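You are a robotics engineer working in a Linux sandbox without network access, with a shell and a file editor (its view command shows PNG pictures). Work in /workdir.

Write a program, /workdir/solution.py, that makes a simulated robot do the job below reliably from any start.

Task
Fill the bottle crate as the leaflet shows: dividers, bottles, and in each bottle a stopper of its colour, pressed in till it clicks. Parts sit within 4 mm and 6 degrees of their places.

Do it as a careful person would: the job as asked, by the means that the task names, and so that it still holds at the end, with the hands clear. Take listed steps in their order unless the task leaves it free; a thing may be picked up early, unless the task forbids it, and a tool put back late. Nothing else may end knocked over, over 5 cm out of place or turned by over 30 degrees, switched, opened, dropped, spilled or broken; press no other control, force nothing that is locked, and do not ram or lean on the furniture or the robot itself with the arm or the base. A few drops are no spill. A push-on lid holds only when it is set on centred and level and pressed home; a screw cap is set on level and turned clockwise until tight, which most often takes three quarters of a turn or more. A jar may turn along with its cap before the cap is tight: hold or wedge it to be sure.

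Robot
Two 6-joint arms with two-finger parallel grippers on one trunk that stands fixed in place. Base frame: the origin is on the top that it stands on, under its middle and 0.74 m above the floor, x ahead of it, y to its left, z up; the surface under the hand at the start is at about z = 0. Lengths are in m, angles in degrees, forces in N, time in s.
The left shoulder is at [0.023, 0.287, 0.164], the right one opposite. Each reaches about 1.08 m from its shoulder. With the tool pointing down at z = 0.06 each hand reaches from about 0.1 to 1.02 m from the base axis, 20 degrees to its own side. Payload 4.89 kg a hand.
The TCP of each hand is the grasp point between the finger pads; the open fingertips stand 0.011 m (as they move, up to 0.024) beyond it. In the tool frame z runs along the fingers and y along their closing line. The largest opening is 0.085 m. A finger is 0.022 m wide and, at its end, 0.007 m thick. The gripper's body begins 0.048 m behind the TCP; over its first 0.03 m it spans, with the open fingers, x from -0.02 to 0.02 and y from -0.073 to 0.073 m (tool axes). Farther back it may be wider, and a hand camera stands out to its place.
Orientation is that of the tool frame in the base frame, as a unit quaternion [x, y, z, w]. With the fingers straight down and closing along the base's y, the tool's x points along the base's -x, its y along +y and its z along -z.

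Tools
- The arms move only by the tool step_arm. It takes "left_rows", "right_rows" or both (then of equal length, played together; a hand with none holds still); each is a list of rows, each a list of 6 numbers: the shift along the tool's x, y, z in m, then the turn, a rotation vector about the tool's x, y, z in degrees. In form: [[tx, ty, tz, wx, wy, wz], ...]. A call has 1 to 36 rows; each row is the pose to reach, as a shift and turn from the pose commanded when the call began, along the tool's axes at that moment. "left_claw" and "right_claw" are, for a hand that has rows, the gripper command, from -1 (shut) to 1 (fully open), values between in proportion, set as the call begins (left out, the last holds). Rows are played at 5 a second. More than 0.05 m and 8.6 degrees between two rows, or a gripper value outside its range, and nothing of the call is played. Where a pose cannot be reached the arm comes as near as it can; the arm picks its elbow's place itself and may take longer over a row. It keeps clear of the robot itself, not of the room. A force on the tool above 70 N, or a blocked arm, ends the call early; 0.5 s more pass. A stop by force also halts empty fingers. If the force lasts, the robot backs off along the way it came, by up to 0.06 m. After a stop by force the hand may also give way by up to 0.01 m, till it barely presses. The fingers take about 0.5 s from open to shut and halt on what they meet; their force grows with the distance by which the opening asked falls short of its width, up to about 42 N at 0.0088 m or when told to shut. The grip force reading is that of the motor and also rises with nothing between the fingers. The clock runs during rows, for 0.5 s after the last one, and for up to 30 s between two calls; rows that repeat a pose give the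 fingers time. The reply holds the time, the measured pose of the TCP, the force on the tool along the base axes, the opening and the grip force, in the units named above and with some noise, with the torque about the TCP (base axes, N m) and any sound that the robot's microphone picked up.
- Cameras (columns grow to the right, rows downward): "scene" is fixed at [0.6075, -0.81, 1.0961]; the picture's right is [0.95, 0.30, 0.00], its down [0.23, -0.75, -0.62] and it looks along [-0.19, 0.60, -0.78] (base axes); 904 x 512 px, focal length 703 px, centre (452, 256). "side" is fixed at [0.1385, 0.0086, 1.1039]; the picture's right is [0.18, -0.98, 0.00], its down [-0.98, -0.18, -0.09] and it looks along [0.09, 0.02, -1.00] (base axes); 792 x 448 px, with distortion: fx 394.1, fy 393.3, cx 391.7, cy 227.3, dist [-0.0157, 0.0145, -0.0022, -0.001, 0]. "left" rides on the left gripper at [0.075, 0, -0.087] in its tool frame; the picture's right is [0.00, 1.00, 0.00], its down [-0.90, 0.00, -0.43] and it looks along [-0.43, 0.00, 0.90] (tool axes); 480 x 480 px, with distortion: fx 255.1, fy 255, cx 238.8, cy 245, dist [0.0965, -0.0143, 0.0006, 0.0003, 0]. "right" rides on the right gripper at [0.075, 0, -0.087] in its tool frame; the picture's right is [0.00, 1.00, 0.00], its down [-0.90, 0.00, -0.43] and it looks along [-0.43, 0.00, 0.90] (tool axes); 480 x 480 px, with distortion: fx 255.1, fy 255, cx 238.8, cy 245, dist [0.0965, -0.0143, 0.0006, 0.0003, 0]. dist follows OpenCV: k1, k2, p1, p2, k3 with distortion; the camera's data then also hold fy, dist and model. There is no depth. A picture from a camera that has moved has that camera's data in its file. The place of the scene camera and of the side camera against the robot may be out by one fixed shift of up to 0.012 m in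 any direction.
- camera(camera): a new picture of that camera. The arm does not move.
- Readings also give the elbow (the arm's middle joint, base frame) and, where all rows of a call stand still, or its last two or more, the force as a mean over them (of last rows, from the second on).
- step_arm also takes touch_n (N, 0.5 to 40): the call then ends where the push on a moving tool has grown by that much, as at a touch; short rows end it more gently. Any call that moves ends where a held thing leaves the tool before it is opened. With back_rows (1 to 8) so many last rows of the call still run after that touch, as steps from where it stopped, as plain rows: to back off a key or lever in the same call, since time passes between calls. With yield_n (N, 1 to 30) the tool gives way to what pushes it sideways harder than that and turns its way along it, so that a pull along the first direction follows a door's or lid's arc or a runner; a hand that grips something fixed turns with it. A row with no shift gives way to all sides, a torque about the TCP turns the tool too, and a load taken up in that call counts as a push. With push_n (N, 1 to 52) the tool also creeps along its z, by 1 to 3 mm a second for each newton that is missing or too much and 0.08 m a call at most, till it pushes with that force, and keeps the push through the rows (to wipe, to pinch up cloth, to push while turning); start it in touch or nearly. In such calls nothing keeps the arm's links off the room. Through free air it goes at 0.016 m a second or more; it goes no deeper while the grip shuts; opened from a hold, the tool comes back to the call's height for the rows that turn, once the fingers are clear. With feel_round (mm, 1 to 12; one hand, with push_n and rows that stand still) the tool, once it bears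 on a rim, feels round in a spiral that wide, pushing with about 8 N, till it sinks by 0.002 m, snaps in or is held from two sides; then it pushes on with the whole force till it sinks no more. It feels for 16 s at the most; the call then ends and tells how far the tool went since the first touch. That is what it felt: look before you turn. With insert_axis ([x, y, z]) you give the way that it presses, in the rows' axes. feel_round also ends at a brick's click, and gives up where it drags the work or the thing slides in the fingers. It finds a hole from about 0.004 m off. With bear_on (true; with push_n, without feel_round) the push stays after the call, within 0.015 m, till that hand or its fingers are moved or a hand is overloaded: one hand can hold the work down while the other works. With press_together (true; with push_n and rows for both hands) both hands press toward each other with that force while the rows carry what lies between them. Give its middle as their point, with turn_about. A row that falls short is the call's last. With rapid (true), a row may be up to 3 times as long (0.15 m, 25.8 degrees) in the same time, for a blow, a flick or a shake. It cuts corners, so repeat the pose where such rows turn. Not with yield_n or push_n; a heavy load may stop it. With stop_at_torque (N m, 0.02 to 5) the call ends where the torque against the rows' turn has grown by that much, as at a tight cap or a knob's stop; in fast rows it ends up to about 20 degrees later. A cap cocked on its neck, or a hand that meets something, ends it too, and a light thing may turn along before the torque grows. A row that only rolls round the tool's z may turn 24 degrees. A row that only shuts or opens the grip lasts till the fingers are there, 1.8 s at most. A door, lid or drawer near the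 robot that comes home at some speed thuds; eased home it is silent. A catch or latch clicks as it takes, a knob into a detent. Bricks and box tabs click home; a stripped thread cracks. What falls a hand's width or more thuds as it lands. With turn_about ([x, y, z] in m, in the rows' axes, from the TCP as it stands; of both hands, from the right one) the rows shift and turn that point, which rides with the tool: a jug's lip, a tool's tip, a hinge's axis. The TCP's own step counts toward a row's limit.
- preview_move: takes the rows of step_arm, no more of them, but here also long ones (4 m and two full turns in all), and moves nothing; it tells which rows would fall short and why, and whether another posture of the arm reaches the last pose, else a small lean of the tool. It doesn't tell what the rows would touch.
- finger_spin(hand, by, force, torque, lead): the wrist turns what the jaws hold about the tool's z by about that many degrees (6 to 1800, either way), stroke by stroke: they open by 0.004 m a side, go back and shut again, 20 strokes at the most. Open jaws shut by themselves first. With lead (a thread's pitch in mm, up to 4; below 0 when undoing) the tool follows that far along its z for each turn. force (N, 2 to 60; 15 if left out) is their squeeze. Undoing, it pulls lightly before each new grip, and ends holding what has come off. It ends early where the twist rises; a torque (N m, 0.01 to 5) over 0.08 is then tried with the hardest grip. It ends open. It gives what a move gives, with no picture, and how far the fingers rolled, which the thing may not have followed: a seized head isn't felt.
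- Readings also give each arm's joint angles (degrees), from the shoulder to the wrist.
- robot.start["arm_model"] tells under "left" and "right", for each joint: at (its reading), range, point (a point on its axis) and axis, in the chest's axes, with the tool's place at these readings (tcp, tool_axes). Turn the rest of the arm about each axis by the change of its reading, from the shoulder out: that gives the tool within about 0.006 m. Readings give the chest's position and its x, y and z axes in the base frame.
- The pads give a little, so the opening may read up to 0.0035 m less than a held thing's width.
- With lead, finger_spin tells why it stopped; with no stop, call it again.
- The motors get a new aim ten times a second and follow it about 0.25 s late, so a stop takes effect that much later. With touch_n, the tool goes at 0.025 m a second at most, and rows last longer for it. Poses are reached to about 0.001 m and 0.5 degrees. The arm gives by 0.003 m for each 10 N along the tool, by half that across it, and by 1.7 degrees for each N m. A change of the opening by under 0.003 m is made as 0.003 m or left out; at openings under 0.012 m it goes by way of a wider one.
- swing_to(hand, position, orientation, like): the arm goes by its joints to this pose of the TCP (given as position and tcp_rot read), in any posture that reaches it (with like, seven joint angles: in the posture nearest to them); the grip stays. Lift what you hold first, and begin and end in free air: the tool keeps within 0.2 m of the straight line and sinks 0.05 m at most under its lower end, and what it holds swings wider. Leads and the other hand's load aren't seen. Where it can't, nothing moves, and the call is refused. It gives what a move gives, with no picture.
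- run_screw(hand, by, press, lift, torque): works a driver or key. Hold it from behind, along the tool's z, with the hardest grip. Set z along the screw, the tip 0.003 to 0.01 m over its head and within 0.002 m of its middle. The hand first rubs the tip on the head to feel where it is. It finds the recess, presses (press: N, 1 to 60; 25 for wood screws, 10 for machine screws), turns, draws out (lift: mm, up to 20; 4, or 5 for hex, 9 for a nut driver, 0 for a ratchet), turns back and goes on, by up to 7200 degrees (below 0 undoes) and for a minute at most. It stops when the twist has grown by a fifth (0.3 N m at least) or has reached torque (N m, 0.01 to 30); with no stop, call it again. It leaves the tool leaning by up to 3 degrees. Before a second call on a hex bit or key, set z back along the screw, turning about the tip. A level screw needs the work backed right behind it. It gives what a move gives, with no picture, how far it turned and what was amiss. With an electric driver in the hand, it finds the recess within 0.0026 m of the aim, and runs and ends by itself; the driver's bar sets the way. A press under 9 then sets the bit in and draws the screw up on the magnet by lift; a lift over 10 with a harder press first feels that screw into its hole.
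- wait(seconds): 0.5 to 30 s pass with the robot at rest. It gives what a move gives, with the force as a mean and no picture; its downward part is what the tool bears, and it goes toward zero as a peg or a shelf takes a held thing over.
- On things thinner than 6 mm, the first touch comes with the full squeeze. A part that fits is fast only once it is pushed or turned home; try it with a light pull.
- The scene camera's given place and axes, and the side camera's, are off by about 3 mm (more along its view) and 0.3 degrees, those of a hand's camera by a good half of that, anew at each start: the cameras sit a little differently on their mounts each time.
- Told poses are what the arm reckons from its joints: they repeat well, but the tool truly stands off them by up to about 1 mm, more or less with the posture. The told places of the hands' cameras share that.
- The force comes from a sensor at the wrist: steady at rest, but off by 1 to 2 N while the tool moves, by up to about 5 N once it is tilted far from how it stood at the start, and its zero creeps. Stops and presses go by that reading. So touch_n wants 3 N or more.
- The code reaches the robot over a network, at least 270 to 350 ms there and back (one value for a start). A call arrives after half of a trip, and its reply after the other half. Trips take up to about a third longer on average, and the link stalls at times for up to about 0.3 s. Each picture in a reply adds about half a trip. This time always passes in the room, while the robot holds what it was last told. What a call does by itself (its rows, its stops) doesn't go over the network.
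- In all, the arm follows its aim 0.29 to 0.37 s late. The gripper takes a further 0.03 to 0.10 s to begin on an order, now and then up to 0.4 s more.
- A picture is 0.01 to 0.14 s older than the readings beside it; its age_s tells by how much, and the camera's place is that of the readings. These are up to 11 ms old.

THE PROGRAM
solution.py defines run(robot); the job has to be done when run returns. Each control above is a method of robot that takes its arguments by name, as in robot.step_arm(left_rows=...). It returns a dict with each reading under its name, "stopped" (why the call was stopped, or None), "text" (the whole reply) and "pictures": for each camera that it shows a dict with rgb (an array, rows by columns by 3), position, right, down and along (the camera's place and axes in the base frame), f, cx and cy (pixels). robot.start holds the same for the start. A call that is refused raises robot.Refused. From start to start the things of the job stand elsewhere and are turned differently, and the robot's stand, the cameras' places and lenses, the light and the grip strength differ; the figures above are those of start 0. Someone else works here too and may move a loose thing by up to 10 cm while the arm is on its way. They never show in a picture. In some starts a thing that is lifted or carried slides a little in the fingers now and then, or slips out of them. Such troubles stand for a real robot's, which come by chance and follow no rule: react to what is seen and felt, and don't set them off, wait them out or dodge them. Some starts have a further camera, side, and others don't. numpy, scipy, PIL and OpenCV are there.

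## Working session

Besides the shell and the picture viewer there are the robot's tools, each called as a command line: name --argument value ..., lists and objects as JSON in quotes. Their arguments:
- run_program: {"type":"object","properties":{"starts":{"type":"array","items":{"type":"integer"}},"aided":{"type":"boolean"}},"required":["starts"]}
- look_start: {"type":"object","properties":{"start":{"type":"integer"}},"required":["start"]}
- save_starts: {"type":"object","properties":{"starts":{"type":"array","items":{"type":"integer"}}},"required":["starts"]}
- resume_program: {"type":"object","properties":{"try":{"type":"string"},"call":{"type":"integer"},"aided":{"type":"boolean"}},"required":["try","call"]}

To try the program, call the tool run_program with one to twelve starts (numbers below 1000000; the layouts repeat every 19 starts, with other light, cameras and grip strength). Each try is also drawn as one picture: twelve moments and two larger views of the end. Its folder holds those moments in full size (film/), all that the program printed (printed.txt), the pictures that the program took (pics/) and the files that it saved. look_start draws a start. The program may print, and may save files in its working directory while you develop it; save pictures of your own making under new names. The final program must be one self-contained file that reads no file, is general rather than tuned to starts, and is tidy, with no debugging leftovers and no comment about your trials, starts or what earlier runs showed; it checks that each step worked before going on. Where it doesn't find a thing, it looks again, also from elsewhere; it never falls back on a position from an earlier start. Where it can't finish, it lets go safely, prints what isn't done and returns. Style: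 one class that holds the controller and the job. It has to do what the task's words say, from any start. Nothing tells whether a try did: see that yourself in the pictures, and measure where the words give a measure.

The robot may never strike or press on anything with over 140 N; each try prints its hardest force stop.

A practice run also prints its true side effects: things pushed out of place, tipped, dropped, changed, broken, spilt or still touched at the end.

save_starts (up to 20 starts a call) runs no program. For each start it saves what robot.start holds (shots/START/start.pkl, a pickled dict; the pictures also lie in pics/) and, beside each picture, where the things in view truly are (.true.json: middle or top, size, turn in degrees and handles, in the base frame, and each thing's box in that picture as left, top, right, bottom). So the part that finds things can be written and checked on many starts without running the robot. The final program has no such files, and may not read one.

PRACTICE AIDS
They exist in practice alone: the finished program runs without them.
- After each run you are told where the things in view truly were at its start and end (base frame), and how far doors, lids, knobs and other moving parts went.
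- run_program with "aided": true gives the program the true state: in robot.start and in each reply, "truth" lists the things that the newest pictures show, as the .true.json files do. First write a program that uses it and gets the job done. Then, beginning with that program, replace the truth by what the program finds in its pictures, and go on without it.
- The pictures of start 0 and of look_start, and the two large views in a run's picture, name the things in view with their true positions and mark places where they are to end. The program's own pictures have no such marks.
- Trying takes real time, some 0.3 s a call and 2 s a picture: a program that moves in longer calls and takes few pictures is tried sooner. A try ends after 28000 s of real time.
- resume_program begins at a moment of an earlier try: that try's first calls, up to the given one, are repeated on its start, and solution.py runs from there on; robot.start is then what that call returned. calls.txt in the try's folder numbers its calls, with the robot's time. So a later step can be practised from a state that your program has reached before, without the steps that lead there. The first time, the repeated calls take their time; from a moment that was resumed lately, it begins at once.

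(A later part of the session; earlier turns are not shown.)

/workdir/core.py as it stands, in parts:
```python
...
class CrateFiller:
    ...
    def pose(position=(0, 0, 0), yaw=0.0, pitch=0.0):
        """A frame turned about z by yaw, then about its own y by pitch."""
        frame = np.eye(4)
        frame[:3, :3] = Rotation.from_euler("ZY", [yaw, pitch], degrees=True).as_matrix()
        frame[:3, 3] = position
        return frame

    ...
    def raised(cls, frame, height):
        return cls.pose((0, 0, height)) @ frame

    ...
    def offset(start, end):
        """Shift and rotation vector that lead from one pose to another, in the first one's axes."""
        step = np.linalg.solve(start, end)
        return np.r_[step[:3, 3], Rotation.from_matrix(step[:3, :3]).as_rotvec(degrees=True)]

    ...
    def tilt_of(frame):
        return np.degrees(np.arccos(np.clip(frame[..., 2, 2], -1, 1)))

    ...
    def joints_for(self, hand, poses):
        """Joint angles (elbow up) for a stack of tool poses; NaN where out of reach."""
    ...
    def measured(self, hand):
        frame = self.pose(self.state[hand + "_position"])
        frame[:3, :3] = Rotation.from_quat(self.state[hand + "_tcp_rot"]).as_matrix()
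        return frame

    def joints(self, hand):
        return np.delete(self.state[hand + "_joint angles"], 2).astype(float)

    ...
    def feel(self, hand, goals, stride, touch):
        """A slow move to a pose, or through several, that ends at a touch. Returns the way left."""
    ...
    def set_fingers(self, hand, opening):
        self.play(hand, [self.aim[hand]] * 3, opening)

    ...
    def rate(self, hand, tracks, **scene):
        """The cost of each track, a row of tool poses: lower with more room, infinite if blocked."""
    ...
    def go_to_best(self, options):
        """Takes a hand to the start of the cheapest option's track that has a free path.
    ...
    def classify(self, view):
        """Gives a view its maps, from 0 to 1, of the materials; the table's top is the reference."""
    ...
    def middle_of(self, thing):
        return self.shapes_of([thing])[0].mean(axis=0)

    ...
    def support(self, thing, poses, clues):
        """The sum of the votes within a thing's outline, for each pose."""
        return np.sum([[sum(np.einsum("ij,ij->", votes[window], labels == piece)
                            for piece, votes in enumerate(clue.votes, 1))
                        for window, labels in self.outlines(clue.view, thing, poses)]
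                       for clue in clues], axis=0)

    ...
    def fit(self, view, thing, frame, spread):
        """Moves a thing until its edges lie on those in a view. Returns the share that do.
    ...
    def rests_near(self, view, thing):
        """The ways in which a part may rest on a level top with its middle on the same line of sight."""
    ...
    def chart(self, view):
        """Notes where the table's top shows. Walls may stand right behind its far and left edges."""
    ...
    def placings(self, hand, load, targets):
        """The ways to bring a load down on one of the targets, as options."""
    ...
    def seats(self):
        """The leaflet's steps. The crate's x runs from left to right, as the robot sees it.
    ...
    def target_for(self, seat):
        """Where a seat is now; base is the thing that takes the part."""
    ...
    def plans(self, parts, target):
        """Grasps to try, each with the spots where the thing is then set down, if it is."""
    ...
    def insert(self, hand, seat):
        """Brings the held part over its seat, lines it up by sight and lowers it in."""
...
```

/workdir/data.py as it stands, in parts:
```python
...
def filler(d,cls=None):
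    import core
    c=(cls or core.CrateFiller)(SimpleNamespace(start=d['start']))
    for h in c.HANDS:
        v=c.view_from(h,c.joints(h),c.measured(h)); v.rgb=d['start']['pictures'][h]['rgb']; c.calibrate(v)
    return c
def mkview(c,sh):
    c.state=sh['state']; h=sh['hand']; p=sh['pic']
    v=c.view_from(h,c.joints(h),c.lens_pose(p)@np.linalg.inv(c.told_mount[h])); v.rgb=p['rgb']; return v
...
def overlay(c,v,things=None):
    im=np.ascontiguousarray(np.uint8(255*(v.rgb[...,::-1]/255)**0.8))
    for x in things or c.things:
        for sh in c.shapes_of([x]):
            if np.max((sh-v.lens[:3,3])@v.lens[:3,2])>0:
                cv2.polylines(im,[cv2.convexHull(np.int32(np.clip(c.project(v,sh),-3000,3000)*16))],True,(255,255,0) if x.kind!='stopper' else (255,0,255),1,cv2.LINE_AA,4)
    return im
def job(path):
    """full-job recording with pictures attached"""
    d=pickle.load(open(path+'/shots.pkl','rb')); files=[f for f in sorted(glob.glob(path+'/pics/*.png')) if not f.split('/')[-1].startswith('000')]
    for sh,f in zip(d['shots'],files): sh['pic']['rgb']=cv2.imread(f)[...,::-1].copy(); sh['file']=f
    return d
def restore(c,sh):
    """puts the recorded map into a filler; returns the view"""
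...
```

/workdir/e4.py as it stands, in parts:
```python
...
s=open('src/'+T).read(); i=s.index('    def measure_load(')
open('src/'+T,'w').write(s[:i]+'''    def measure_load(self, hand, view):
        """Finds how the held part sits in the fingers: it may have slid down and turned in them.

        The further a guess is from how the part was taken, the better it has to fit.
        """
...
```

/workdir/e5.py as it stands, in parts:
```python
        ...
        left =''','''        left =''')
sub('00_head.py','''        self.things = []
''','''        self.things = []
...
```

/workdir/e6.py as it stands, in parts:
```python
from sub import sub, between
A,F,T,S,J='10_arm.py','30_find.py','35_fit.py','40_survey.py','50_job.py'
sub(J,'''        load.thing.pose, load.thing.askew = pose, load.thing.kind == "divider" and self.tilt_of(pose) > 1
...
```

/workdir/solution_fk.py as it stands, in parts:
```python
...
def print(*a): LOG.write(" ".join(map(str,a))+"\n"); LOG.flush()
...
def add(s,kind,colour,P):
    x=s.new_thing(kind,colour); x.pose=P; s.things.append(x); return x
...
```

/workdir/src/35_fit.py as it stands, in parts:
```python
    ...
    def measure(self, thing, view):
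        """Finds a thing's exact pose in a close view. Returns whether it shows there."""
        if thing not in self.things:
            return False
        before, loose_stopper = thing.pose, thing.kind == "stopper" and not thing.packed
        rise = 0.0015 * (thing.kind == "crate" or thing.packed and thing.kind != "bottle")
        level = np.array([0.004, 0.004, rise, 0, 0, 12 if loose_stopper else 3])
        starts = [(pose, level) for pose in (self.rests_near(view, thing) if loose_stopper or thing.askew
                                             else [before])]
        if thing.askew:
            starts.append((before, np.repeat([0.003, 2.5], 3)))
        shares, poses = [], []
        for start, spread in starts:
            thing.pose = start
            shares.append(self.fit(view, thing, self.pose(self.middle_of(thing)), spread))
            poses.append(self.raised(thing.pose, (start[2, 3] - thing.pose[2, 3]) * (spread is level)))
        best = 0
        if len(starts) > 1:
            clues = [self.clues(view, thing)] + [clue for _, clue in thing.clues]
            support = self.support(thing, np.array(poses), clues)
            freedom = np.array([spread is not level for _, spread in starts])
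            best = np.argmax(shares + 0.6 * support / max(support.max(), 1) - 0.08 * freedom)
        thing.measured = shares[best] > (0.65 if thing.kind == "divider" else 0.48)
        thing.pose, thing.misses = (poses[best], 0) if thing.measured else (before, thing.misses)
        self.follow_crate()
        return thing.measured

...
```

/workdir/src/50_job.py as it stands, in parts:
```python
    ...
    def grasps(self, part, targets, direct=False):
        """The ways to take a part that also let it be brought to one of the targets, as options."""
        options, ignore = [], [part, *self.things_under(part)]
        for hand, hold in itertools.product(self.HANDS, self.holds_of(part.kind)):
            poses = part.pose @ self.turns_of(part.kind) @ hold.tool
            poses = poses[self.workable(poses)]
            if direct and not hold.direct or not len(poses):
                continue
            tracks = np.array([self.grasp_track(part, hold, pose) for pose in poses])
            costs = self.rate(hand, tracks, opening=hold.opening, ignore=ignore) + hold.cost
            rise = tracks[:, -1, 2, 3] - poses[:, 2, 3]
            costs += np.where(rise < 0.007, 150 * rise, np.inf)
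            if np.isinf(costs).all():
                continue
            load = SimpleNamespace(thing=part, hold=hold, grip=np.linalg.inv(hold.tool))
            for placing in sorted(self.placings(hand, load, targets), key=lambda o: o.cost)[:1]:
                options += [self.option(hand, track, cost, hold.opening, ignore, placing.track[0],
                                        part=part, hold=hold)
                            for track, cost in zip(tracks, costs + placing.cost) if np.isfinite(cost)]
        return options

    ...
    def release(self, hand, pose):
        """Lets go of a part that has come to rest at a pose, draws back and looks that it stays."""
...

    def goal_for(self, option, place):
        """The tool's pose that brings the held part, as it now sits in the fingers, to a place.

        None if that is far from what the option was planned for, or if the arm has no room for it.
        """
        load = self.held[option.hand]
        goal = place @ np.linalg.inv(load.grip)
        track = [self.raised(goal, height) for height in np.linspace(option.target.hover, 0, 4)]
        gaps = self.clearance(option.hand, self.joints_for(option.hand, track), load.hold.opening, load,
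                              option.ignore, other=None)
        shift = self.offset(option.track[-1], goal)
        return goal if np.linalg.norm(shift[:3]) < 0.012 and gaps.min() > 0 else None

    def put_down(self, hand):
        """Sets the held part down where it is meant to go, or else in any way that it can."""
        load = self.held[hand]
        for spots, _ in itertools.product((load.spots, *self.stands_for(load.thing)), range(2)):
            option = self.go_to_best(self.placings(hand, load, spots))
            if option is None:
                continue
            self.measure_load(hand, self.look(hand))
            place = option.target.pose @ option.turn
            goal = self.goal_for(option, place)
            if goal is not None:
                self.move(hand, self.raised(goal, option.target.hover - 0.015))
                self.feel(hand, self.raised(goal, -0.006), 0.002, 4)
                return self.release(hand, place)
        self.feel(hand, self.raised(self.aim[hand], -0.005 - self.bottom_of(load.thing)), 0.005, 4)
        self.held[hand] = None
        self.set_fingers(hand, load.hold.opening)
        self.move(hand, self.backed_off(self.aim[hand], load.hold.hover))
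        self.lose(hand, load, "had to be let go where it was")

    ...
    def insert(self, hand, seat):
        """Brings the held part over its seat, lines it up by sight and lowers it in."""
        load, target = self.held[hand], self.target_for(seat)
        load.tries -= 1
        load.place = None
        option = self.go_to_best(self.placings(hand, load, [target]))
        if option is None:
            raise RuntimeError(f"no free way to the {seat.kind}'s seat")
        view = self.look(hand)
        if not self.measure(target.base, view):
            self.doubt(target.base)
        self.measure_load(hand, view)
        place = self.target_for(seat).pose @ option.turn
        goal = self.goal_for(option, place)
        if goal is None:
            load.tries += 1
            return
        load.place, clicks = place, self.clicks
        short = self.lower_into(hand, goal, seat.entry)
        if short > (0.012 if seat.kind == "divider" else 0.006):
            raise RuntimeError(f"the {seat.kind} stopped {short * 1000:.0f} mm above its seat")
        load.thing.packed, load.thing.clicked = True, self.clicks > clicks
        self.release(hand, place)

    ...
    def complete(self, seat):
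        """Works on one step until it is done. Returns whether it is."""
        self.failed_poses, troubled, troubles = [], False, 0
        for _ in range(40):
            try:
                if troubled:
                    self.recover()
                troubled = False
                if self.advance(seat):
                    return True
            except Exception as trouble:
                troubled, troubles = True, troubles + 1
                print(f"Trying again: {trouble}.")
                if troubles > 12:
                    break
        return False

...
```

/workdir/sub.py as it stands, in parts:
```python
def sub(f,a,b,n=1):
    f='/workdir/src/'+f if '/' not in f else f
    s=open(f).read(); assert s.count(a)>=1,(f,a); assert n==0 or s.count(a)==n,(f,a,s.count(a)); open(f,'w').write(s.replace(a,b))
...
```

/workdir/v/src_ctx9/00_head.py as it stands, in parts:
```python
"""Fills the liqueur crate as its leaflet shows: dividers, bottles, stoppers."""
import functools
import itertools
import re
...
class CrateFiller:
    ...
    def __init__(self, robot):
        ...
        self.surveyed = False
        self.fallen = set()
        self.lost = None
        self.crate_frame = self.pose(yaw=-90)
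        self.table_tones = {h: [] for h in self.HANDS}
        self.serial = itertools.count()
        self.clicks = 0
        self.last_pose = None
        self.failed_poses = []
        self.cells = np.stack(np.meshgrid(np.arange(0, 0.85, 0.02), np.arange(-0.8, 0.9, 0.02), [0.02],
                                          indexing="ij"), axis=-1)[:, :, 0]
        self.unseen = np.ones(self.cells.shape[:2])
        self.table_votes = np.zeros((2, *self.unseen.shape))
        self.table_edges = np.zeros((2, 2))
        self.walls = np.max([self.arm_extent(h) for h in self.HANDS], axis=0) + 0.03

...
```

```bash
cd /workdir && export OMP_NUM_THREADS=1; grep -h PREVIEW runs/0{18,23,27,28}_start*/log.txt | cut -c1-90 | sed 's/row [0-9]*/row N/; s/short by.*//' | sort | uniq -c; grep -c PREVIEW runs/0{18,23,27,28}_start*/log.txt | grep -v ":0"; grep -n "picture" runs/028_start41/log.txt | sed -n 38,46p; cat data.py
```

```text
     92     PREVIEW left hand would fall (row N: the arm would meet the robot's body; 
runs/018_start12/log.txt:1
runs/027_start29/log.txt:1
runs/027_start31/log.txt:2
runs/028_start41/log.txt:88
287:    #212 picture 37 right
295:    #219 picture 38 right
304:    #226 picture 39 right
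319:    #239 picture 40 left
331:    #250 picture 41 left
337:    #255 picture 42 left
341:    #258 picture 43 left
353:    #269 picture 44 left
359:    #274 picture 45 left
import pickle,glob,re,numpy as np,cv2
def runs():
    out={}
    for f in sorted(glob.glob('runs/00[57]_start*/shots.pkl')):
        out[int(re.search(r'start(\d+)',f).group(1))]=f
    return dict(sorted(out.items()))
def load(s): return pickle.load(open(runs()[s],'rb'))
def alltruth(d):
    T={}
    for r in [d['start']]+d['shots']:
        for t in r['truth']:
            if not any(u['name']==t['name'] and np.linalg.norm(np.subtract(u['centre'],t['centre']))<.01 for u in T.values()): T[len(T)]=t
    return list(T.values())
def bgr(p): return np.ascontiguousarray(p['rgb'][...,::-1])
from types import SimpleNamespace
def filler(d,cls=None):
    import core
    c=(cls or core.CrateFiller)(SimpleNamespace(start=d['start']))
    for h in c.HANDS:
        v=c.view_from(h,c.joints(h),c.measured(h)); v.rgb=d['start']['pictures'][h]['rgb']; c.calibrate(v)
    return c
def mkview(c,sh):
    c.state=sh['state']; h=sh['hand']; p=sh['pic']
    v=c.view_from(h,c.joints(h),c.lens_pose(p)@np.linalg.inv(c.told_mount[h])); v.rgb=p['rgb']; return v
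PAL={'table':(50,50,70),'divider':(0,110,255),'wood':(255,120,0),'paper':(150,150,150),'red':(0,0,255),'green':(0,220,0),'cream':(255,255,255)}
def classimg(v):
    im=np.zeros(v.rgb.shape,np.float32)
    for k,col in PAL.items():
        m=v.maps[k][...,None]; im=im*(1-m)+m*np.array(col)
    im[~v.free]*=0.3
    return np.uint8(im)
def compare(c,T):
    """matches things with truth: returns list of (name, err mm, tilt pair), missing, ghosts"""
    out=[];miss=[];used=[]
    for t in T:
        w=t['name'].split(); kind=w[-1]; col=w[0] if kind in('bottle','stopper') else None
        C=[x for x in c.known(kind,col) if x not in used]
        d=[np.array(t['centre'])-c.apply(x.pose,[0,0,t['size'][2]/2]) for x in C]
        n=[np.linalg.norm(v) for v in d]
        if C and min(n)<(0.08 if kind=='leaflet' else 0.03):
            i=int(np.argmin(n)); x=C[i]; used.append(x)
            out.append((kind,col,np.round(-d[i]*1e3,1),round(float((c.yaw_of(x.pose)-t['yaw']+90)%180-90),1),int(round(c.tilt_of(x.pose))),t['tilt'],x))
        else: miss.append((t['name'],t['centre'][:2]))
    return out,miss,[(x.kind,x.colour,np.round(x.pose[:2,3],2).tolist(),int(c.tilt_of(x.pose))) for x in c.things if x not in used]
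def overlay(c,v,things=None):
    im=np.ascontiguousarray(np.uint8(255*(v.rgb[...,::-1]/255)**0.8))
    for x in things or c.things:
        for sh in c.shapes_of([x]):
            if np.max((sh-v.lens[:3,3])@v.lens[:3,2])>0:
                cv2.polylines(im,[cv2.convexHull(np.int32(np.clip(c.project(v,sh),-3000,3000)*16))],True,(255,255,0) if x.kind!='stopper' else (255,0,255),1,cv2.LINE_AA,4)
    return im
def job(path):
    """full-job recording with pictures attached"""
    d=pickle.load(open(path+'/shots.pkl','rb')); files=[f for f in sorted(glob.glob(path+'/pics/*.png')) if not f.split('/')[-1].startswith('000')]
    for sh,f in zip(d['shots'],files): sh['pic']['rgb']=cv2.imread(f)[...,::-1].copy(); sh['file']=f
    return d
def restore(c,sh):
    """puts the recorded map into a filler; returns the view"""
    c.things=[]
    for kind,col,P,serial in sh['things']: x=c.new_thing(kind,col); x.pose=P.copy(); x.serial=serial; c.things.append(x)
    c.held=dict.fromkeys(c.HANDS); h=sh['hand']
    v=mkview(c,sh)
    if sh['held']:
        x=[t for t in c.things if t.serial==sh['held'][0]][0]; c.held[h]=SimpleNamespace(thing=x,grip=sh['held'][1].copy(),width=c.opening(h)); x.pose=v.tool@c.held[h].grip
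    for x in c.things:
        x.packed=x.kind in('divider','bottle','stopper') and x not in c.loads() and any(np.all(np.abs(np.linalg.solve(k.pose,x.pose)[:2,3])<c.CRATE[:2]/2) for k in c.known('crate'))
    for k in c.known('crate'): c.crate_frame=k.pose
    c.classify(v); c.chart(v); return v
def zoom(im,centre,w,s):
    x,y=np.clip(np.int32(centre)-w//2,0,np.array(im.shape[1::-1])-w); return cv2.resize(im[y:y+w,x:x+w],None,fx=s,fy=s,interpolation=cv2.INTER_CUBIC),np.array([x,y])
```

```bash
cd /workdir && export OMP_NUM_THREADS=1; cat > /tmp/t.py <<'EOF'
import sys; sys.path.insert(0,'/workdir')
import os; os.chdir('/workdir')
from data import *
np.set_printoptions(suppress=True,linewidth=200,precision=3)
d=job('runs/028_start41'); c=filler(d)
for sh in d['shots'][:6]: v=mkview(c,sh); c.classify(v); c.chart(v)
sh=d['shots'][43]; v=restore(c,sh); print(sh['tag'],sh['caller'],c.walls,c.table_edges)
c.unseen*=0
for h in c.HANDS: c.aim[h]=c.measured(h)
part=[x for x in c.things if x.serial==70][0]
seat=c.seats()[11]; target=c.target_for(seat)
for options,spots in c.plans([part],target):
    print('plan',len(options),len(spots),sorted({(tuple(s.pose[:2,3].round(2)),round(float(c.tilt_of(s.pose)))) for s in spots}))
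    seen=set()
    for o in sorted(options,key=lambda o:o.cost):
        k=(o.hand,o.hold.lean)
        if k in seen: continue
        seen.add(k)
        load=SimpleNamespace(thing=part,hold=o.hold,grip=np.linalg.inv(o.hold.tool))
        P=[p for p in c.placings(o.hand,load,spots) if np.isfinite(p.cost)]
        b=min(P,key=lambda p:p.cost)
        print(k,'%.2f'%o.cost,len(P),'best place %.2f'%b.cost,b.track[-1][:3,3],c.joints_for(o.hand,b.track[-1]).round(0))
    break
print(c.joints('right'))
EOF
python3 /tmp/t.py; grep -m1 PREVIEW runs/028_start41/log.txt
```

```text
stopper red [0.0, -0.031] ['pick', 'pick', 'look'] [0.79 0.65] [[-0.03 -0.69]
 [ 0.81  0.67]]
plan 72 27 [((np.float64(0.36), np.float64(-0.5)), 90), ((np.float64(0.44), np.float64(-0.58)), 90), ((np.float64(0.44), np.float64(-0.42)), 90), ((np.float64(0.52), np.float64(-0.5)), 90), ((np.float64(0.58), np.float64(-0.4)), 90)]
('left', 150) 3.42 1 best place 1.95 [ 0.447 -0.42   0.024] [[  69.   76.   41.  148.  144. -127.]]
('left', 135) 3.62 3 best place 1.66 [ 0.45  -0.42   0.027] [[  67.   70.   41.  133.  130. -122.]]
('right', 150) 3.92 14 best place 2.06 [ 0.44  -0.413  0.024] [[-46.  21. 129.  99.  53.  26.]]
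('left', -135) 3.94 3 best place 1.77 [ 0.45  -0.42   0.027] [[ 67.  70.  41. 133. 130.  58.]]
('right', -135) 3.96 15 best place 1.88 [ 0.44  -0.43   0.027] [[  4.  19. 138. 153. 135.  96.]]
('right', -120) 4.08 16 best place 1.61 [ 0.44  -0.433  0.03 ] [[ -4.  12. 140. 154. 120.  85.]]
('right', 135) 4.13 17 best place 1.79 [ 0.44  -0.43   0.027] [[  4.  19. 138. 153. 135. -84.]]
[ 30.2 -38.  105.1  67.1  90.4 -23.8]
    PREVIEW left hand would fall (row 27: the arm would meet the robot's body; short by 0.007 m and 0.0 degrees; no clear posture reaches the last pose from here; it does with the too
```

```bash
cd /workdir && export OMP_NUM_THREADS=1; cat > /tmp/ed.py <<'EOF'
import sys; sys.path.insert(0,'/workdir')
from sub import *
sub('00_head.py','import functools\n','import collections\nimport functools\n')
sub('00_head.py','        self.failed_poses = []\n','        self.failed_poses = []\n        self.hold_uses = collections.Counter()\n')
sub('50_job.py','''            costs = self.rate(hand, tracks, opening=hold.opening, ignore=ignore) + hold.cost
''','''            costs = self.rate(hand, tracks, opening=hold.opening, ignore=ignore) + hold.cost
            costs += 0.25 * self.hold_uses[hand, id(hold)]
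''')
sub('50_job.py','''    def goal_for(self, option, place):
''','''    def carry(self, hand, targets):
        """Takes the held part over the best of the targets. Returns that option, or None.

        The more often a step has called for this, the less readily the same hold is chosen again.
        """
        load = self.held[hand]
        self.hold_uses[hand, id(load.hold)] += 1
        return self.go_to_best(self.placings(hand, load, targets))

    def goal_for(self, option, place):
''')
sub('50_job.py','''            option = self.go_to_best(self.placings(hand, load, spots))
''','''            option = self.carry(hand, spots)
''')
sub('50_job.py','''        option = self.go_to_best(self.placings(hand, load, [target]))
''','''        option = self.carry(hand, [target])
''')
sub('50_job.py','''        self.failed_poses, troubled, troubles = [], False, 0
''','''        self.failed_poses, self.hold_uses = [], collections.Counter()
        troubled, troubles = False, 0
''')
EOF
python3 /tmp/ed.py; n=$(grep -n -m1 "divider slipped" runs/028_start42/log.txt | cut -d: -f1); sed -n "$((n-4)),$((n+150))p" runs/028_start42/log.txt | cut -c1-170 | sed 's/ T \[.*\] w / w /' | grep -v "picture" | head -120
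```

```text
    #68 t145.0 r n2 {} [0.5463, -0.2244, 0.1278] e [-0.6, 1.1, -0.8, 0.1, -0.1, 0.2] F [0.6, -0.2, 0.3] w 0.0219 
    #69 t148.0 r n10 {'touch_n': 5} [0.5478, -0.224, 0.0785] e [-0.1, 1.0, -0.5, 0.1, -0.0, 0.2] F [0.2, 0.1, 0.4] w 0.0219 
    #70 t149.7 r n3 {'right_claw': -1.0} [0.548, -0.2239, 0.0787] e [0.0, 0.9, -0.7, 0.1, -0.0, 0.2] F [0.4, 0.4, 0.5] w 0.006 
    #71 t151.7 r n4 {} [0.5476, -0.2237, 0.1129] e [-0.4, 0.9, -0.9, 0.1, -0.0, 0.2] F [0.6, -0.2, -0.4] w 0.0 stopped in row 4 (right hand): the he
Trying again: the divider slipped out of the fingers.
    #72 t153.4 r n3 {'right_claw': -0.67} [0.5476, -0.2237, 0.1128] e [0.0, 0.0, 0.1, -0.0, 0.0, -0.0] F [0.5, -0.2, -0.7] w 0.0141 
    #73 t154.9 r n3 {} [0.5476, -0.2238, 0.1477] e [0.1, 0.1, 0.3, -0.0, 0.0, -0.0] F [0.6, -0.3, -0.5] w 0.0141 
    #75 t162.2 r n13 {'right_claw': 1.0} [0.5904, -0.15, 0.3696] e [-0.3, -0.4, 0.3, 0.3, 0.0, 0.1] F [0.1, -0.6, -0.7] w 0.0852 
    #78 t169.2 r n21 {'right_claw': 1.0} [0.5901, -0.3002, 0.3697] e [-0.3, 0.0, 0.2, 0.0, -0.1, 0.2] F [0.5, 0.8, 0.3] w 0.0852 
      new  divider#292 [0.515, -0.205] askew notruth GHOST
    #81 t176.0 r n21 {'right_claw': 1.0} [0.4604, -0.15, 0.3704] e [0.0, -0.4, -0.4, 0.0, 0.1, -0.3] F [0.0, -0.7, -0.5] w 0.0852 
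      askew  divider#292 [0.54, -0.224] 1 notruth
    #84 t180.6 r n6 {'right_claw': 1.0} [0.4599, -0.0003, 0.3701] e [0.3, -0.0, 0.0, 0.0, 0.1, -0.2] F [-0.4, -0.9, -0.5] w 0.0852 
      askew  divider#292 [0.529, -0.218] 2 err [-2.6, -2.7, -5.4] tilt 4.1/0 dyaw -0.5
    #87 t185.6 r n7 {'right_claw': 1.0} [0.5909, -0.1498, 0.3702] e [-0.4, -0.8, -0.4, -0.0, -0.1, -0.2] F [-0.6, -0.4, -0.6] w 0.0852 
      askew  divider#292 [0.528, -0.218] 3 err [-2.2, -3.0, -5.4] tilt 5.1/0 dyaw -0.4
    #90 t192.2 r n16 {'right_claw': -0.48} [0.5179, -0.1983, 0.1433] e [0.2, 0.5, -0.1, -0.1, 0.2, -0.1] F [0.6, -0.4, 0.0] w 0.0225 
  pick right divider [0.528, -0.218] lean 5 cost 0.90
      askew  divider#292 [0.535, -0.223] 4 err [0.7, -4.9, -4.5] tilt 8.4/0 dyaw 0.2
  measure divider#292 True share 0.87 moved [0.1, -0.2, 1.7] err [0.0, -4.7, -2.9] tilt 9.7/0 dyaw -0.6
    #92 t196.6 r n2 {} [0.5061, -0.1937, 0.1189] e [-0.5, -0.3, 0.5, 0.0, 0.1, 0.0] F [0.3, -0.1, -0.3] w 0.0225 
    #93 t199.5 r n10 {'touch_n': 5} [0.5099, -0.2001, 0.0708] e [-0.6, 0.3, 0.2, -0.1, 0.2, 0.1] F [-0.1, -0.3, -0.2] w 0.0225 
    #94 t201.2 r n3 {'right_claw': -1.0} [0.5098, -0.2002, 0.0709] e [-0.6, 0.2, 0.1, 0.0, 0.1, 0.0] F [-0.5, -0.9, 0.3] w 0.006 
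    #95 t203.2 r n5 {} [0.509, -0.2001, 0.1167] e [0.2, -0.2, 0.1, 0.0, 0.1, 0.0] F [-0.1, -0.1, -1.1] w 0.006 
  insert
    #97 t207.3 r n14 {} [0.2958, -0.108, 0.1663] e [0.3, -0.3, -0.3, -0.2, -0.1, 0.2] F [0.4, 0.0, -0.4] w 0.006 
  measure crate#8 True share 0.93 moved [1.0, -0.0, 0.0] err [1.2, -0.8, 0.0] tilt 0.0/0 dyaw -0.3
  measure_load divider [0.79, 0.83, 0.78, 0.76] change [0.6, 0.0, -0.0, 0.1, 0.1, 0.0] err [0.4, -0.4, -3.6] tilt 0.1/8 dyaw -0.5
    #99 t210.0 r n3 {} [0.2806, -0.093, 0.1481] e [0.6, -0.3, -0.4, -0.2, 0.2, -0.1] F [0.7, -0.4, -0.2] w 0.006 
    #100 t218.1 r n36 {'touch_n': 4} [0.2858, -0.0926, 0.1272] e [-0.2, -0.1, -0.5, 0.2, 0.2, -0.1] F [0.3, 0.3, -0.1] w 0.006 
    #101 t219.4 r n2 {'touch_n': 4} [0.2856, -0.0926, 0.1251] e [0.1, -0.1, -0.1, 0.2, 0.2, -0.1] F [0.2, 0.0, -0.1] w 0.006 
    #102 t221.7 r n16 {'touch_n': 20} [0.2892, -0.0923, 0.1171] e [-3.5, 0.2, -38.1, 0.2, 0.3, -0.1] F [0.0, 0.1, 0.5] w 0.006 stopped in row 7 (righ
Trying again: the divider stopped 43 mm above its seat.
    #103 t223.2 r n3 {} [0.289, -0.0924, 0.1662] e [0.2, -0.1, -0.2, -0.0, -0.1, 0.0] F [-0.2, -0.2, -1.2] w 0.006 
  insert
    #105 t229.2 r n23 {} [0.3195, -0.0787, 0.1664] e [-0.2, -0.3, -0.3, -0.1, -0.2, -0.3] F [-0.1, 0.0, -0.5] w 0.006 
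    #106 t230.8 r n3 {} [0.3224, -0.0781, 0.1662] e [-0.1, 0.2, -0.2, 0.1, 0.2, 0.0] F [0.0, -0.3, -0.4] w 0.006 
  measure crate#8 True share 0.93 moved [-1.5, -1.4, 0.0] err [-0.2, -2.2, -0.0] tilt 0.0/0 dyaw -0.3
  measure_load divider [0.81, 0.83, 0.8, 0.77] change [2.5, -0.1, -0.1, -0.1, -0.4, -0.0] err [0.3, -1.5, -1.4] tilt 0.4/16 dyaw -0.4
    #108 t233.7 r n3 {} [0.3354, -0.0941, 0.1483] e [-0.2, -0.2, -0.4, -0.0, -0.0, -0.0] F [-0.1, 0.2, 0.0] w 0.006 
    #109 t241.8 r n36 {'touch_n': 4} [0.3325, -0.0939, 0.1294] e [0.7, -0.6, -3.6, 0.3, -0.2, -0.0] F [0.8, 0.6, 0.3] w 0.006 stopped in row 36 (rig
    #110 t243.2 r n2 {} [0.3349, -0.0966, 0.1454] e [-0.7, 0.8, 0.6, -0.1, 0.3, -0.0] F [0.3, -0.1, -0.6] w 0.006 
    #111 t249.8 r n34 {'touch_n': 4} [0.3321, -0.096, 0.1315] e [0.3, 0.2, -6.6, 0.0, 0.0, 0.1] F [1.0, 0.1, 0.4] w 0.006 stopped in row 29 (right) TO
    #112 t251.2 r n2 {} [0.3347, -0.0929, 0.1457] e [-0.9, -0.3, 0.3, -0.4, 0.4, 0.0] F [0.1, 0.1, -0.5] w 0.006 
    #113 t258.6 r n34 {'touch_n': 4} [0.332, -0.0935, 0.1293] e [0.2, 0.3, -4.4, 0.0, 0.0, -0.1] F [0.6, 0.4, 0.0] w 0.006 stopped in row 32 (right
    #114 t260.0 r n2 {} [0.3346, -0.0964, 0.1457] e [-1.0, -0.5, 0.3, -0.4, 0.3, -0.1] F [0.1, 0.2, -0.8] w 0.006 
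    #115 t266.8 r n35 {'touch_n': 4} [0.3314, -0.0973, 0.1317] e [-0.4, 0.4, -6.8, -0.1, 0.0, -0.0] F [0.6, -0.1, 0.3] w 0.006 stopped in row 30 (rig
    #116 t268.2 r n2 {} [0.3352, -0.0919, 0.1458] e [-0.5, -0.2, 0.2, -0.1, -0.0, -0.1] F [0.4, -0.3, -0.6] w 0.006 
    #117 t275.9 r n34 {'touch_n': 4} [0.3313, -0.0919, 0.1247] e [-0.5, -0.2, 0.2, -0.1, -0.1, -0.0] F [0.5, -0.5, -0.2] w 0.006 
    #118 t278.2 r n16 {'touch_n': 20} [0.3305, -0.0918, 0.1159] e [-1.5, -0.3, -37.0, -0.3, 0.6, -0.0] F [0.4, -0.3, 1.0] w 0.006 stopped in row 7 (r
Trying again: the divider stopped 42 mm above its seat.
    #119 t279.9 r n4 {} [0.3315, -0.0916, 0.1664] e [1.0, -0.2, -0.4, -0.0, -0.6, -0.0] F [0.3, -0.3, -1.1] w 0.006 
  insert
    #121 t282.1 r n4 {} [0.3204, -0.0794, 0.1666] e [1.4, 0.2, -0.7, -0.0, -0.5, -0.0] F [0.3, -0.1, -0.6] w 0.006 
  measure crate#8 True share 0.94 moved [-0.7, -0.3, 0.0] err [-1.0, -2.5, -0.0] tilt 0.0/0 dyaw -0.5
  measure_load divider [0.81, 0.83, 0.82, 0.77] change [0.7, -0.1, -0.1, -0.1, 0.1, -0.0] err [1.0, -2.1, -0.8] tilt 0.8/17 dyaw -0.3
    #123 t285.0 r n3 {} [0.3346, -0.0943, 0.1483] e [0.6, -0.4, -0.2, 0.4, -0.5, -0.3] F [0.2, 0.0, -0.2] w 0.006 
    #124 t292.7 r n36 {'touch_n': 4} [0.3311, -0.0949, 0.1308] e [1.7, -0.2, -4.9, 0.2, -0.5, -0.2] F [0.6, 0.5, 0.5] w 0.006 stopped in row 34 (rig
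    #125 t294.0 r n2 {} [0.3333, -0.0963, 0.1466] e [-0.0, -0.1, -0.5, -0.3, -0.0, 0.3] F [0.7, 0.0, -0.8] w 0.006 
    #126 t300.6 r n34 {'touch_n': 4} [0.3299, -0.0965, 0.1318] e [0.5, 0.1, -6.7, 0.2, -0.3, 0.4] F [1.0, 0.4, 0.3] w 0.006 stopped in row 29 (righ
    #127 t301.9 r n2 {} [0.3325, -0.0934, 0.1462] e [-0.8, -0.4, 0.0, -0.3, 0.2, -0.1] F [0.2, -0.2, -0.4] w 0.006 
    #128 t309.8 r n35 {'touch_n': 4} [0.3288, -0.0935, 0.1255] e [-0.6, -0.2, -0.4, -0.1, 0.2, -0.1] F [0.2, 0.5, 0.3] w 0.006 
    #129 t312.2 r n16 {'touch_n': 20} [0.3295, -0.0929, 0.1156] e [-0.1, -0.9, -36.5, -0.1, 0.3, -0.2] F [0.4, 0.0, 1.2] w 0.006 stopped in row 8 (ri
Trying again: the divider stopped 42 mm above its seat.
    #130 t313.9 r n4 {} [0.3288, -0.0936, 0.1662] e [-0.7, 0.7, -0.3, -0.0, -0.1, -0.0] F [0.2, 0.0, -0.8] w 0.006 
  put_down
    #132 t319.6 r n21 {} [0.577, -0.436, 0.1074] e [-0.4, 0.2, -1.3, -0.2, 0.2, -0.2] F [0.1, -0.4, 0.3] w 0.006 
  measure_load divider [0.79, 0.8, 0.81, 0.72] change [-0.0, -0.1, 0.1, -0.1, -0.0, 0.0] err [0.0, -2.9, -0.6] tilt 0.4/17 dyaw 0.2
    #134 t321.9 r n2 {} [0.5755, -0.4553, 0.0919] e [0.1, -0.1, -0.9, -0.3, 0.2, -0.3] F [0.1, 0.0, -0.3] w 0.006 
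    #135 t324.4 r n16 {'touch_n': 4} [0.5759, -0.4552, 0.0817] e [0.2, -0.5, -21.7, -0.3, 0.2, -0.3] F [0.8, -0.3, 0.5] w 0.006 stopped in row 8 (ri
    #136 t326.1 r n3 {'right_claw': -0.48} [0.5759, -0.4552, 0.0817] e [-0.0, -0.0, -0.0, 0.0, -0.0, 0.0] F [0.5, -0.1, 0.0] w 0.0219 
    #137 t328.1 r n5 {} [0.5755, -0.4559, 0.1516] e [0.1, 0.8, 0.1, 0.0, -0.0, 0.0] F [0.5, 0.0, -0.5] w 0.0219 
      gone  divider#292 [0.56, -0.44] notruth
      new  divider#447 [0.572, -0.447] askew err [-0.6, -1.3, 3.1] tilt 94.7/90 dyaw -5.1 
  measure divider#292 False share -1.00 moved [0.0, 0.0, 0.0] notruth
Trying again: the divider did not stay as it was set down.
    #139 t331.4 r n3 {'right_claw': -0.16} [0.5755, -0.4559, 0.1514] e [0.1, 0.8, 0.3, 0.0, -0.0, 0.0] F [0.5, -0.2, -0.5] w 0.036 
    #140 t332.6 r n1 {} [0.5755, -0.4559, 0.1514] e [0.1, 0.8, 0.3, 0.0, -0.0, 0.0] F [0.6, -0.1, -0.5] w 0.036 
      askew  divider#447 [0.571, -0.447] 2 err [-1.0, -1.2, 1.2] tilt 88.6/90 dyaw 15.7
  measure divider#292 False share 0.00 moved [0.0, 0.0, 0.0] notruth
    #143 t341.9 r n12 {'right_claw': 1.0} [0.4587, -0.3016, 0.3701] e [1.9, 0.7, 0.6, 0.1, -0.5, 0.0] F [-0.2, -0.4, -0.9] w 0.0852 
      askew  divider#447 [0.571, -0.447] 3 err [-1.1, -1.2, 1.3] tilt 88.8/90 dyaw 26.8
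    #146 t348.2 r n11 {'right_claw': 0.88} [0.5465, -0.3791, 0.0891] e [0.3, 0.2, 0.1, 0.3, -0.1, 0.4] F [0.3, 0.1, -0.4] w 0.0804 
  pick right divider [0.571, -0.447] lean 14 cost 2.98
      askew  divider#447 [0.571, -0.446] 4 err [-1.0, -1.0, 0.4] tilt 89.9/90 dyaw 72.6
  measure divider#447 True share 0.95 moved [0.2, -0.9, -0.4] err [-0.8, -1.9, 0.0] tilt 90.0/90 dyaw -45.2
    #148 t353.0 r n2 {} [0.5509, -0.3816, 0.0682] e [-0.1, 0.2, -0.2, 0.4, 0.0, 0.4] F [0.2, -0.5, 0.1] w 0.0804 
    #149 t356.0 r n10 {'touch_n': 5} [0.5597, -0.3902, 0.0219] e [-0.3, 0.3, -1.3, 0.4, 0.0, 0.4] F [0.7, 0.4, 1.8] w 0.0804 
    #150 t362.4 r n3 {'right_claw': -1.0} [0.5611, -0.389, 0.0283] e [1.5, -1.6, -7.5, 0.6, -0.1, 0.3] F [-1.4, 4.5, 18.2] w 0.0132 
Trying again: the fingers did not close on the divider.
    #151 t364.7 r n3 {'right_claw': -0.36} [0.5611, -0.3891, 0.0279] e [-0.0, 0.1, 0.4, -0.0, 0.0, -0.0] F [0.1, -0.3, -0.2] w 0.0267 
    #152 t366.5 r n4 {} [0.56, -0.3901, 0.0824] e [-1.7, 1.6, 6.5, -0.3, -0.2, -0.1] F [0.2, -0.6, -0.9] w 0.0267 
    #154 t368.9 r n4 {'right_claw': 0.88} [0.5476, -0.3775, 0.0872] e [-0.2, -0.3, 1.1, -0.1, 0.2, 0.1] F [0.3, -1.0, -0.8] w 0.0801 
  pick right divider [0.571, -0.447] lean 15 cost 3.85
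      gone  divider#447 [0.571, -0.447] notruth
  measure divider#447 False share -1.00 moved [0.0, 0.0, 0.0] notruth
Trying again: the divider does not show where it should be.
    #156 t375.9 r n1 {} [0.5478, -0.3776, 0.0872] e [0.0, -0.4, 1.1, -0.1, 0.1, 0.1] F [0.3, -0.8, -0.9] w 0.0801 
    #158 t380.1 r n11 {'right_claw': 1.0} [0.459, -0.4485, 0.369] e [-1.3, 1.5, 0.6, 0.3, 0.0, 0.3] F [0.1, -0.5, -1.0] w 0.0849 
      new  divider#557 [0.501, -0.457] askew err [-1.1, -2.1, 8.6] tilt 96.7/90 dyaw -33.0 
    #161 t383.8 r n6 {'right_claw': 1.0} [0.4598, -0.2988, 0.3688] e [-1.4, 0.6, 0.8, 0.3, 0.1, 0.3] F [-0.5, -1.0, -0.7] w 0.0849 
      askew  divider#557 [0.501, -0.456] 2 err [-0.3, -1.2, 1.8] tilt 90.0/90 dyaw 87.9
    #164 t388.0 r n5 {'right_claw': 1.0} [0.5907, -0.2991, 0.3687] e [-1.5, -0.3, 0.9, 0.2, -0.0, 0.3] F [-0.6, -0.3, -0.6] w 0.0849 
      askew  divider#557 [0.501, -0.456] 3 err [-0.7, -1.1, 1.7] tilt 89.7/90 dyaw 75.0
    #167 t394.4 r n11 {'right_claw': 0.88} [0.4774, -0.3881, 0.0878] e [0.1, -0.4, 1.1, -0.0, 0.2, 0.1] F [0.0, -0.1, -0.2] w 0.0801 
  pick right divider [0.501, -0.456] lean 14 cost 2.76
      askew  divider#557 [0.501, -0.456] 4 err [-0.5, -1.3, 0.1] tilt 90.0/90 dyaw -67.5
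  measure divider#557 True share 0.95 moved [-0.4, -1.0, -0.2] err [-0.9, -2.3, 0.0] tilt 90.0/90 dyaw -45.6
    #169 t398.9 r n2 {} [0.4793, -0.3903, 0.0671] e [-1.2, -0.6, 0.6, -0.0, 0.1, 0.1] F [0.1, -0.4, 0.1] w 0.0801 
    #170 t401.9 r n10 {'touch_n': 5} [0.4895, -0.4014, 0.0198] e [0.1, -0.4, 0.9, -0.0, 0.1, 0.1] F [0.1, -0.5, 0.0] w 0.0801 
    #171 t403.6 r n3 {'right_claw': -1.0} [0.4894, -0.4012, 0.0208] e [0.1, -0.5, -0.1, -0.1, 0.2, 0.1] F [-1.0, -0.1, 3.7] w 0.0645 
    #172 t405.2 r n3 {} [0.4893, -0.401, 0.04] e [-0.3, -0.5, 0.6, -0.1, 0.2, 0.1] F [0.2, -0.5, -0.8] w 0.0645 
  put_down
    #174 t412.3 r n29 {} [0.2547, -0.0775, 0.2089] e [2.5, -1.5, 0.2, 0.1, 0.3, 0.1] F [-0.9, 0.1, 1.4] w 0.0645 
  measure_load divider [0.87, 0.87, 0.64, 0.46] change [-0.3, 0.1, 1.2, 0.4, 0.8, 0.3] err [-0.8, -1.8, 1.9] tilt 89.4/89 dyaw 82.8
    #176 t415.1 r n2 {} [0.2654, -0.0952, 0.1962] e [-0.1, 0.4, 0.1, 0.1, -0.4, -0.0] F [-1.3, 0.3, 1.6] w 0.0645 
    #177 t423.3 r n36 {'touch_n': 4} [0.2655, -0.095, 0.1256] e [-0.5, 0.2, -0.2, 0.1, -0.3, -0.0] F [-1.3, 0.0, 1.7] w 0.0645 
    #178 t424.9 r n5 {'touch_n': 4} [0.2653, -0.0951, 0.1219] e [-6.2, 0.4, -2.5, -0.1, -0.4, -0.1] F [-0.9, 0.0, 2.2] w 0.0645 stopped in row 4 (r
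    #179 t426.7 r n3 {'right_claw': 0.88} [0.2653, -0.0951, 0.1219] e [-0.0, -0.0, -0.0, -0.0, -0.0, 0.0] F [-0.9, 0.2, 1.9] w 0.0801 
    #180 t428.6 r n5 {} [0.3293, -0.0963, 0.1505] e [-0.2, 0.6, -0.1, 0.2, 0.1, 0.0] F [-1.4, 0.2, 1.4] w 0.0801 
```

```bash
cd /workdir && export OMP_NUM_THREADS=1; sed -n '/def resting_poses/,/def [a-z_]*(self, view/p' src/30_find.py | head -70; grep -n "picture" runs/028_start42/log.txt | sed -n 12,22p
```

```text
    def resting_poses(self, kind, ground=0.0):
        """The ways in which a thing rests by itself on a level top, the usual one first."""
        if kind == "stopper":
            rests = (0, 0), (0.015, 90), (0.03, 180), (0.0065, self.STOPPER_LYING_TILT)
            return [self.pose((0, 0, ground + height), 0, tilt) for height, tilt in rests]
        if kind == "divider":
            on_end = self.pose((-self.DIVIDER[2] / 2, 0, ground + self.DIVIDER[0] / 2), 0, 90)
            flat = self.pose((0, 0, ground + 0.003), 0, 90) @ self.pose(yaw=90)
            return [self.pose((0, 0, self.RACK_FLOOR)), flat, on_end]
        lying = self.pose((0, 0, ground + 0.025), 0, 90)
        return [self.pose((0, 0, ground)), lying][:1 + (kind == "bottle")]

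    def ground_under(self, points):
        """The height of the level top that lies under each point: the table's or a wooden thing's."""
        heights = np.zeros(np.shape(points)[:-1])
        for thing in self.known("block") + self.known("rack") + self.known("crate"):
            size = getattr(self, thing.kind.upper())
            own = self.apply(np.linalg.inv(thing.pose), points)
            heights = np.where(np.all(np.abs(own[..., :2]) < size[:2] / 2, axis=-1), size[2], heights)
        return heights

    # ------------------------------------------------------------------ finding things by their outlines

    def clues(self, view, thing):
59:    #53 picture 11 right
72:    #64 picture 12 right
78:    #67 picture 13 right
88:    #76 picture 14 right
90:    #79 picture 15 right
93:    #82 picture 16 right
96:    #85 picture 17 right
99:    #88 picture 18 right
103:    #91 picture 19 right
112:    #98 picture 20 right
124:    #107 picture 21 right
```

```bash
cd /workdir && export OMP_NUM_THREADS=1; cat src/[0-8]*.py > core.py; cat > /tmp/t.py <<'EOF'
import sys; sys.path.insert(0,'/workdir')
import os; os.chdir('/workdir')
from data import *
np.set_printoptions(suppress=True,linewidth=200,precision=3)
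d=job('runs/028_start42'); c=filler(d)
for sh in d['shots'][:6]: v=mkview(c,sh); c.classify(v); c.chart(v)
ims=[]
for k in (13,18,19,20):
    sh=d['shots'][k]; v=restore(c,sh)
    print(k,[(t['name'],t['centre'],t['tilt'],t.get('foot_top_z')) for t in sh['truth'] if 'divider' in t['name']],[(x.kind,x.pose[:3,3]) for x in c.things if x.kind in('rack','divider')])
    ims.append(overlay(c,v))
    if k==19:
        x=[t for t in c.things if t.serial==292][0]; before=x.pose
        for p in c.rests_near(v,x):
            x.pose=p; s=c.fit(v,x,c.pose(c.middle_of(x)),np.array([.004,.004,0,0,0,3])); print('rest',c.middle_of(x),c.tilt_of(x.pose),s)
        x.pose=before
cv2.imwrite('v/a.png',np.vstack([np.hstack(ims[:2]),np.hstack(ims[2:])]))
EOF
python3 /tmp/t.py
```

```text
13 [('slotted divider', [0.528, -0.209, 0.044], 0, [0.012, 0.076]), ('slotted divider', [0.309, -0.03, 0.04], 0, [0.008, 0.072]), ('divider rack', [0.513, -0.233, 0.013], 0, [0.0, 0.026])] [('divider', array([ 0.31 , -0.032,  0.008])), ('rack', array([ 0.514, -0.234,  0.   ])), ('divider', array([ 0.524, -0.208,  0.012]))]
18 [('slotted divider', [0.533, -0.214, 0.044], 0, [0.012, 0.076]), ('slotted divider', [0.309, -0.03, 0.04], 0, [0.008, 0.072]), ('divider rack', [0.512, -0.234, 0.013], 0, [0.0, 0.026])] [('divider', array([ 0.31 , -0.032,  0.008])), ('rack', array([ 0.512, -0.235,  0.   ])), ('divider', array([ 0.529, -0.218,  0.007]))]
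19 [('slotted divider', [0.533, -0.214, 0.044], 0, [0.012, 0.076]), ('slotted divider', [0.309, -0.03, 0.04], 0, [0.008, 0.072]), ('divider rack', [0.512, -0.234, 0.013], 0, [0.0, 0.026])] [('divider', array([ 0.31 , -0.032,  0.008])), ('rack', array([ 0.512, -0.235,  0.   ])), ('divider', array([ 0.528, -0.218,  0.007]))]
rest [ 0.534 -0.216  0.06 ] 8.537736462515939e-07 0.8630645175738246
20 [('slotted divider', [0.32, -0.108, 0.136], 8, [0.095, 0.176]), ('slotted divider', [0.309, -0.03, 0.04], 0, [0.008, 0.072])] [('divider', array([ 0.31 , -0.032,  0.008])), ('rack', array([ 0.512, -0.235,  0.   ])), ('divider', array([ 0.321, -0.108,  0.1  ]))]
```

View /workdir/v/a.png

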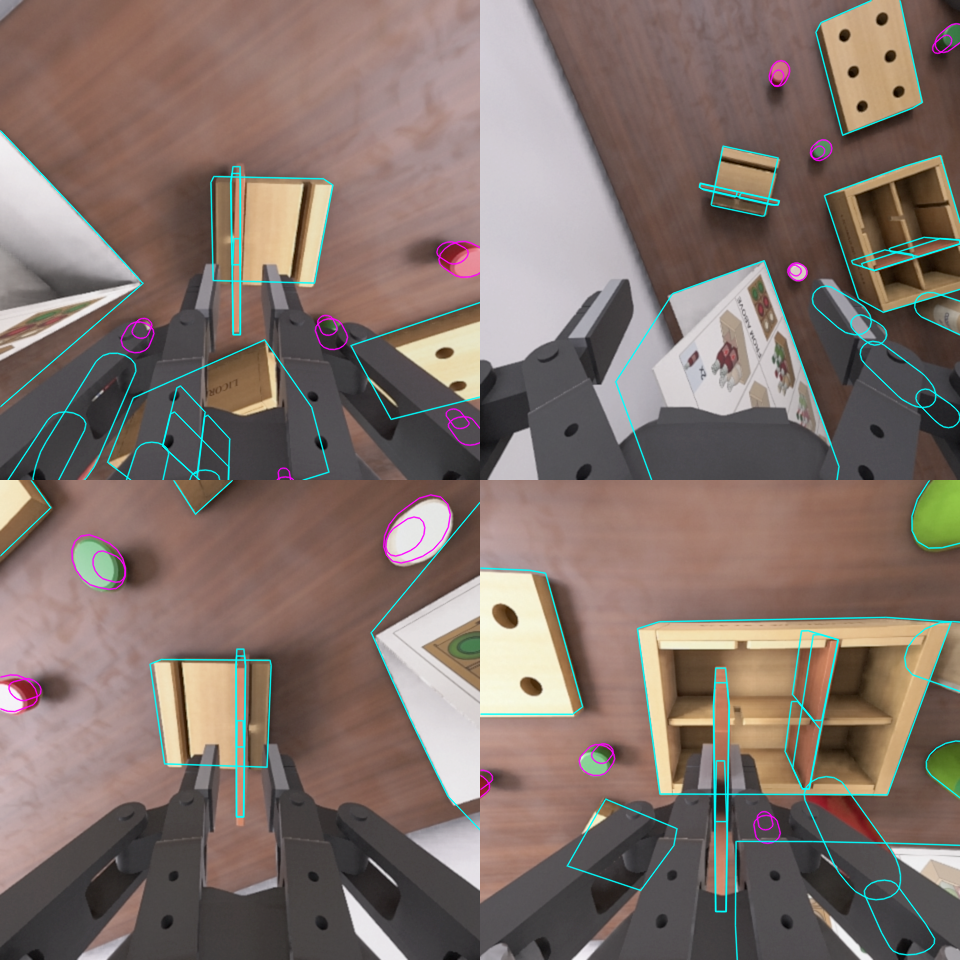

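```bash
cd /workdir && export OMP_NUM_THREADS=1; cat > /tmp/ed.py <<'EOF'
import sys; sys.path.insert(0,'/workdir')
from sub import *
sub('35_fit.py','''            freedom = np.array([spread is not level for _, spread in starts])
''','''            if thing.askew and np.linalg.norm(self.offset(poses[0], poses[-1])[3:]) < 15:
                support[-1] = support[0]
            freedom = np.array([spread is not level for _, spread in starts])
''')
sub('50_job.py','''                self.feel(hand, self.raised(goal, -0.006), 0.002, 4)
                return self.release(hand, place)
''','''                self.feel(hand, self.raised(goal, -0.006), 0.002, 4)
                self.set_fingers(hand, load.hold.width + 0.0065)
                return self.release(hand, place)
''')
sub('50_job.py','''        """Sets the held part down where it is meant to go, or else in any way that it can."""
''','''        """Sets the held part down where it is meant to go, or else in any way that it can. The fingers
        first open just enough for it to settle between them."""
''')
EOF
python3 /tmp/ed.py; cat src/dev_dropdiv_tail.py; cat > src/dev_tilt_tail.py <<'EOF'
class Tilt(Real):
    """takes the divider with a wrong in-plane tilt, so that it has to be set down and squared"""
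    def pick(s,o,spots):
        super().pick(o,spots); L=s.held[o.hand]
        if L and L.thing.kind=='divider' and s.fresh:
            s.fresh=False; s.sign=-getattr(s,'sign',1)
            site=L.hold.tool@s.pose((0,0,0.012))
            L.grip=L.grip@site@s.pose(pitch=s.sign*9)@np.linalg.inv(site); print('TILTED',s.sign)
    def complete(s,seat):
        s.fresh=True
        return seat.kind=='divider' and super().complete(seat)
CLS=Tilt
EOF
./mk real tilt
```

```text
class Drop(Real):
    due=None; armed=False
    def seats(s): return super().seats()[:2]
    def complete(s,seat):
        if not hasattr(s,'rng'): s.rng=np.random.default_rng(int(s.robot.start['pictures']['left']['rgb'].sum()))
        s.armed=True; return super().complete(seat)
    def play(s,hand,poses,opening=None,**k):
        if s.held[hand] and s.armed and not k:
            if s.due is None: s.due=int(s.rng.integers(4,16))
            if s.due<len(poses):
                n,s.due,s.armed=s.due,None,False; L=s.held[hand]
                if n: super().play(hand,poses[:n])
                print('DROP',L.thing.kind,r3((s.aim[hand]@L.grip)[:3,3]))
                super().play(hand,poses[n:n+1],L.hold.width+.008); return super().play(hand,[s.aim[hand]]*3,0)
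            s.due-=len(poses)
        return super().play(hand,poses,opening,**k)
CLS=Drop
```

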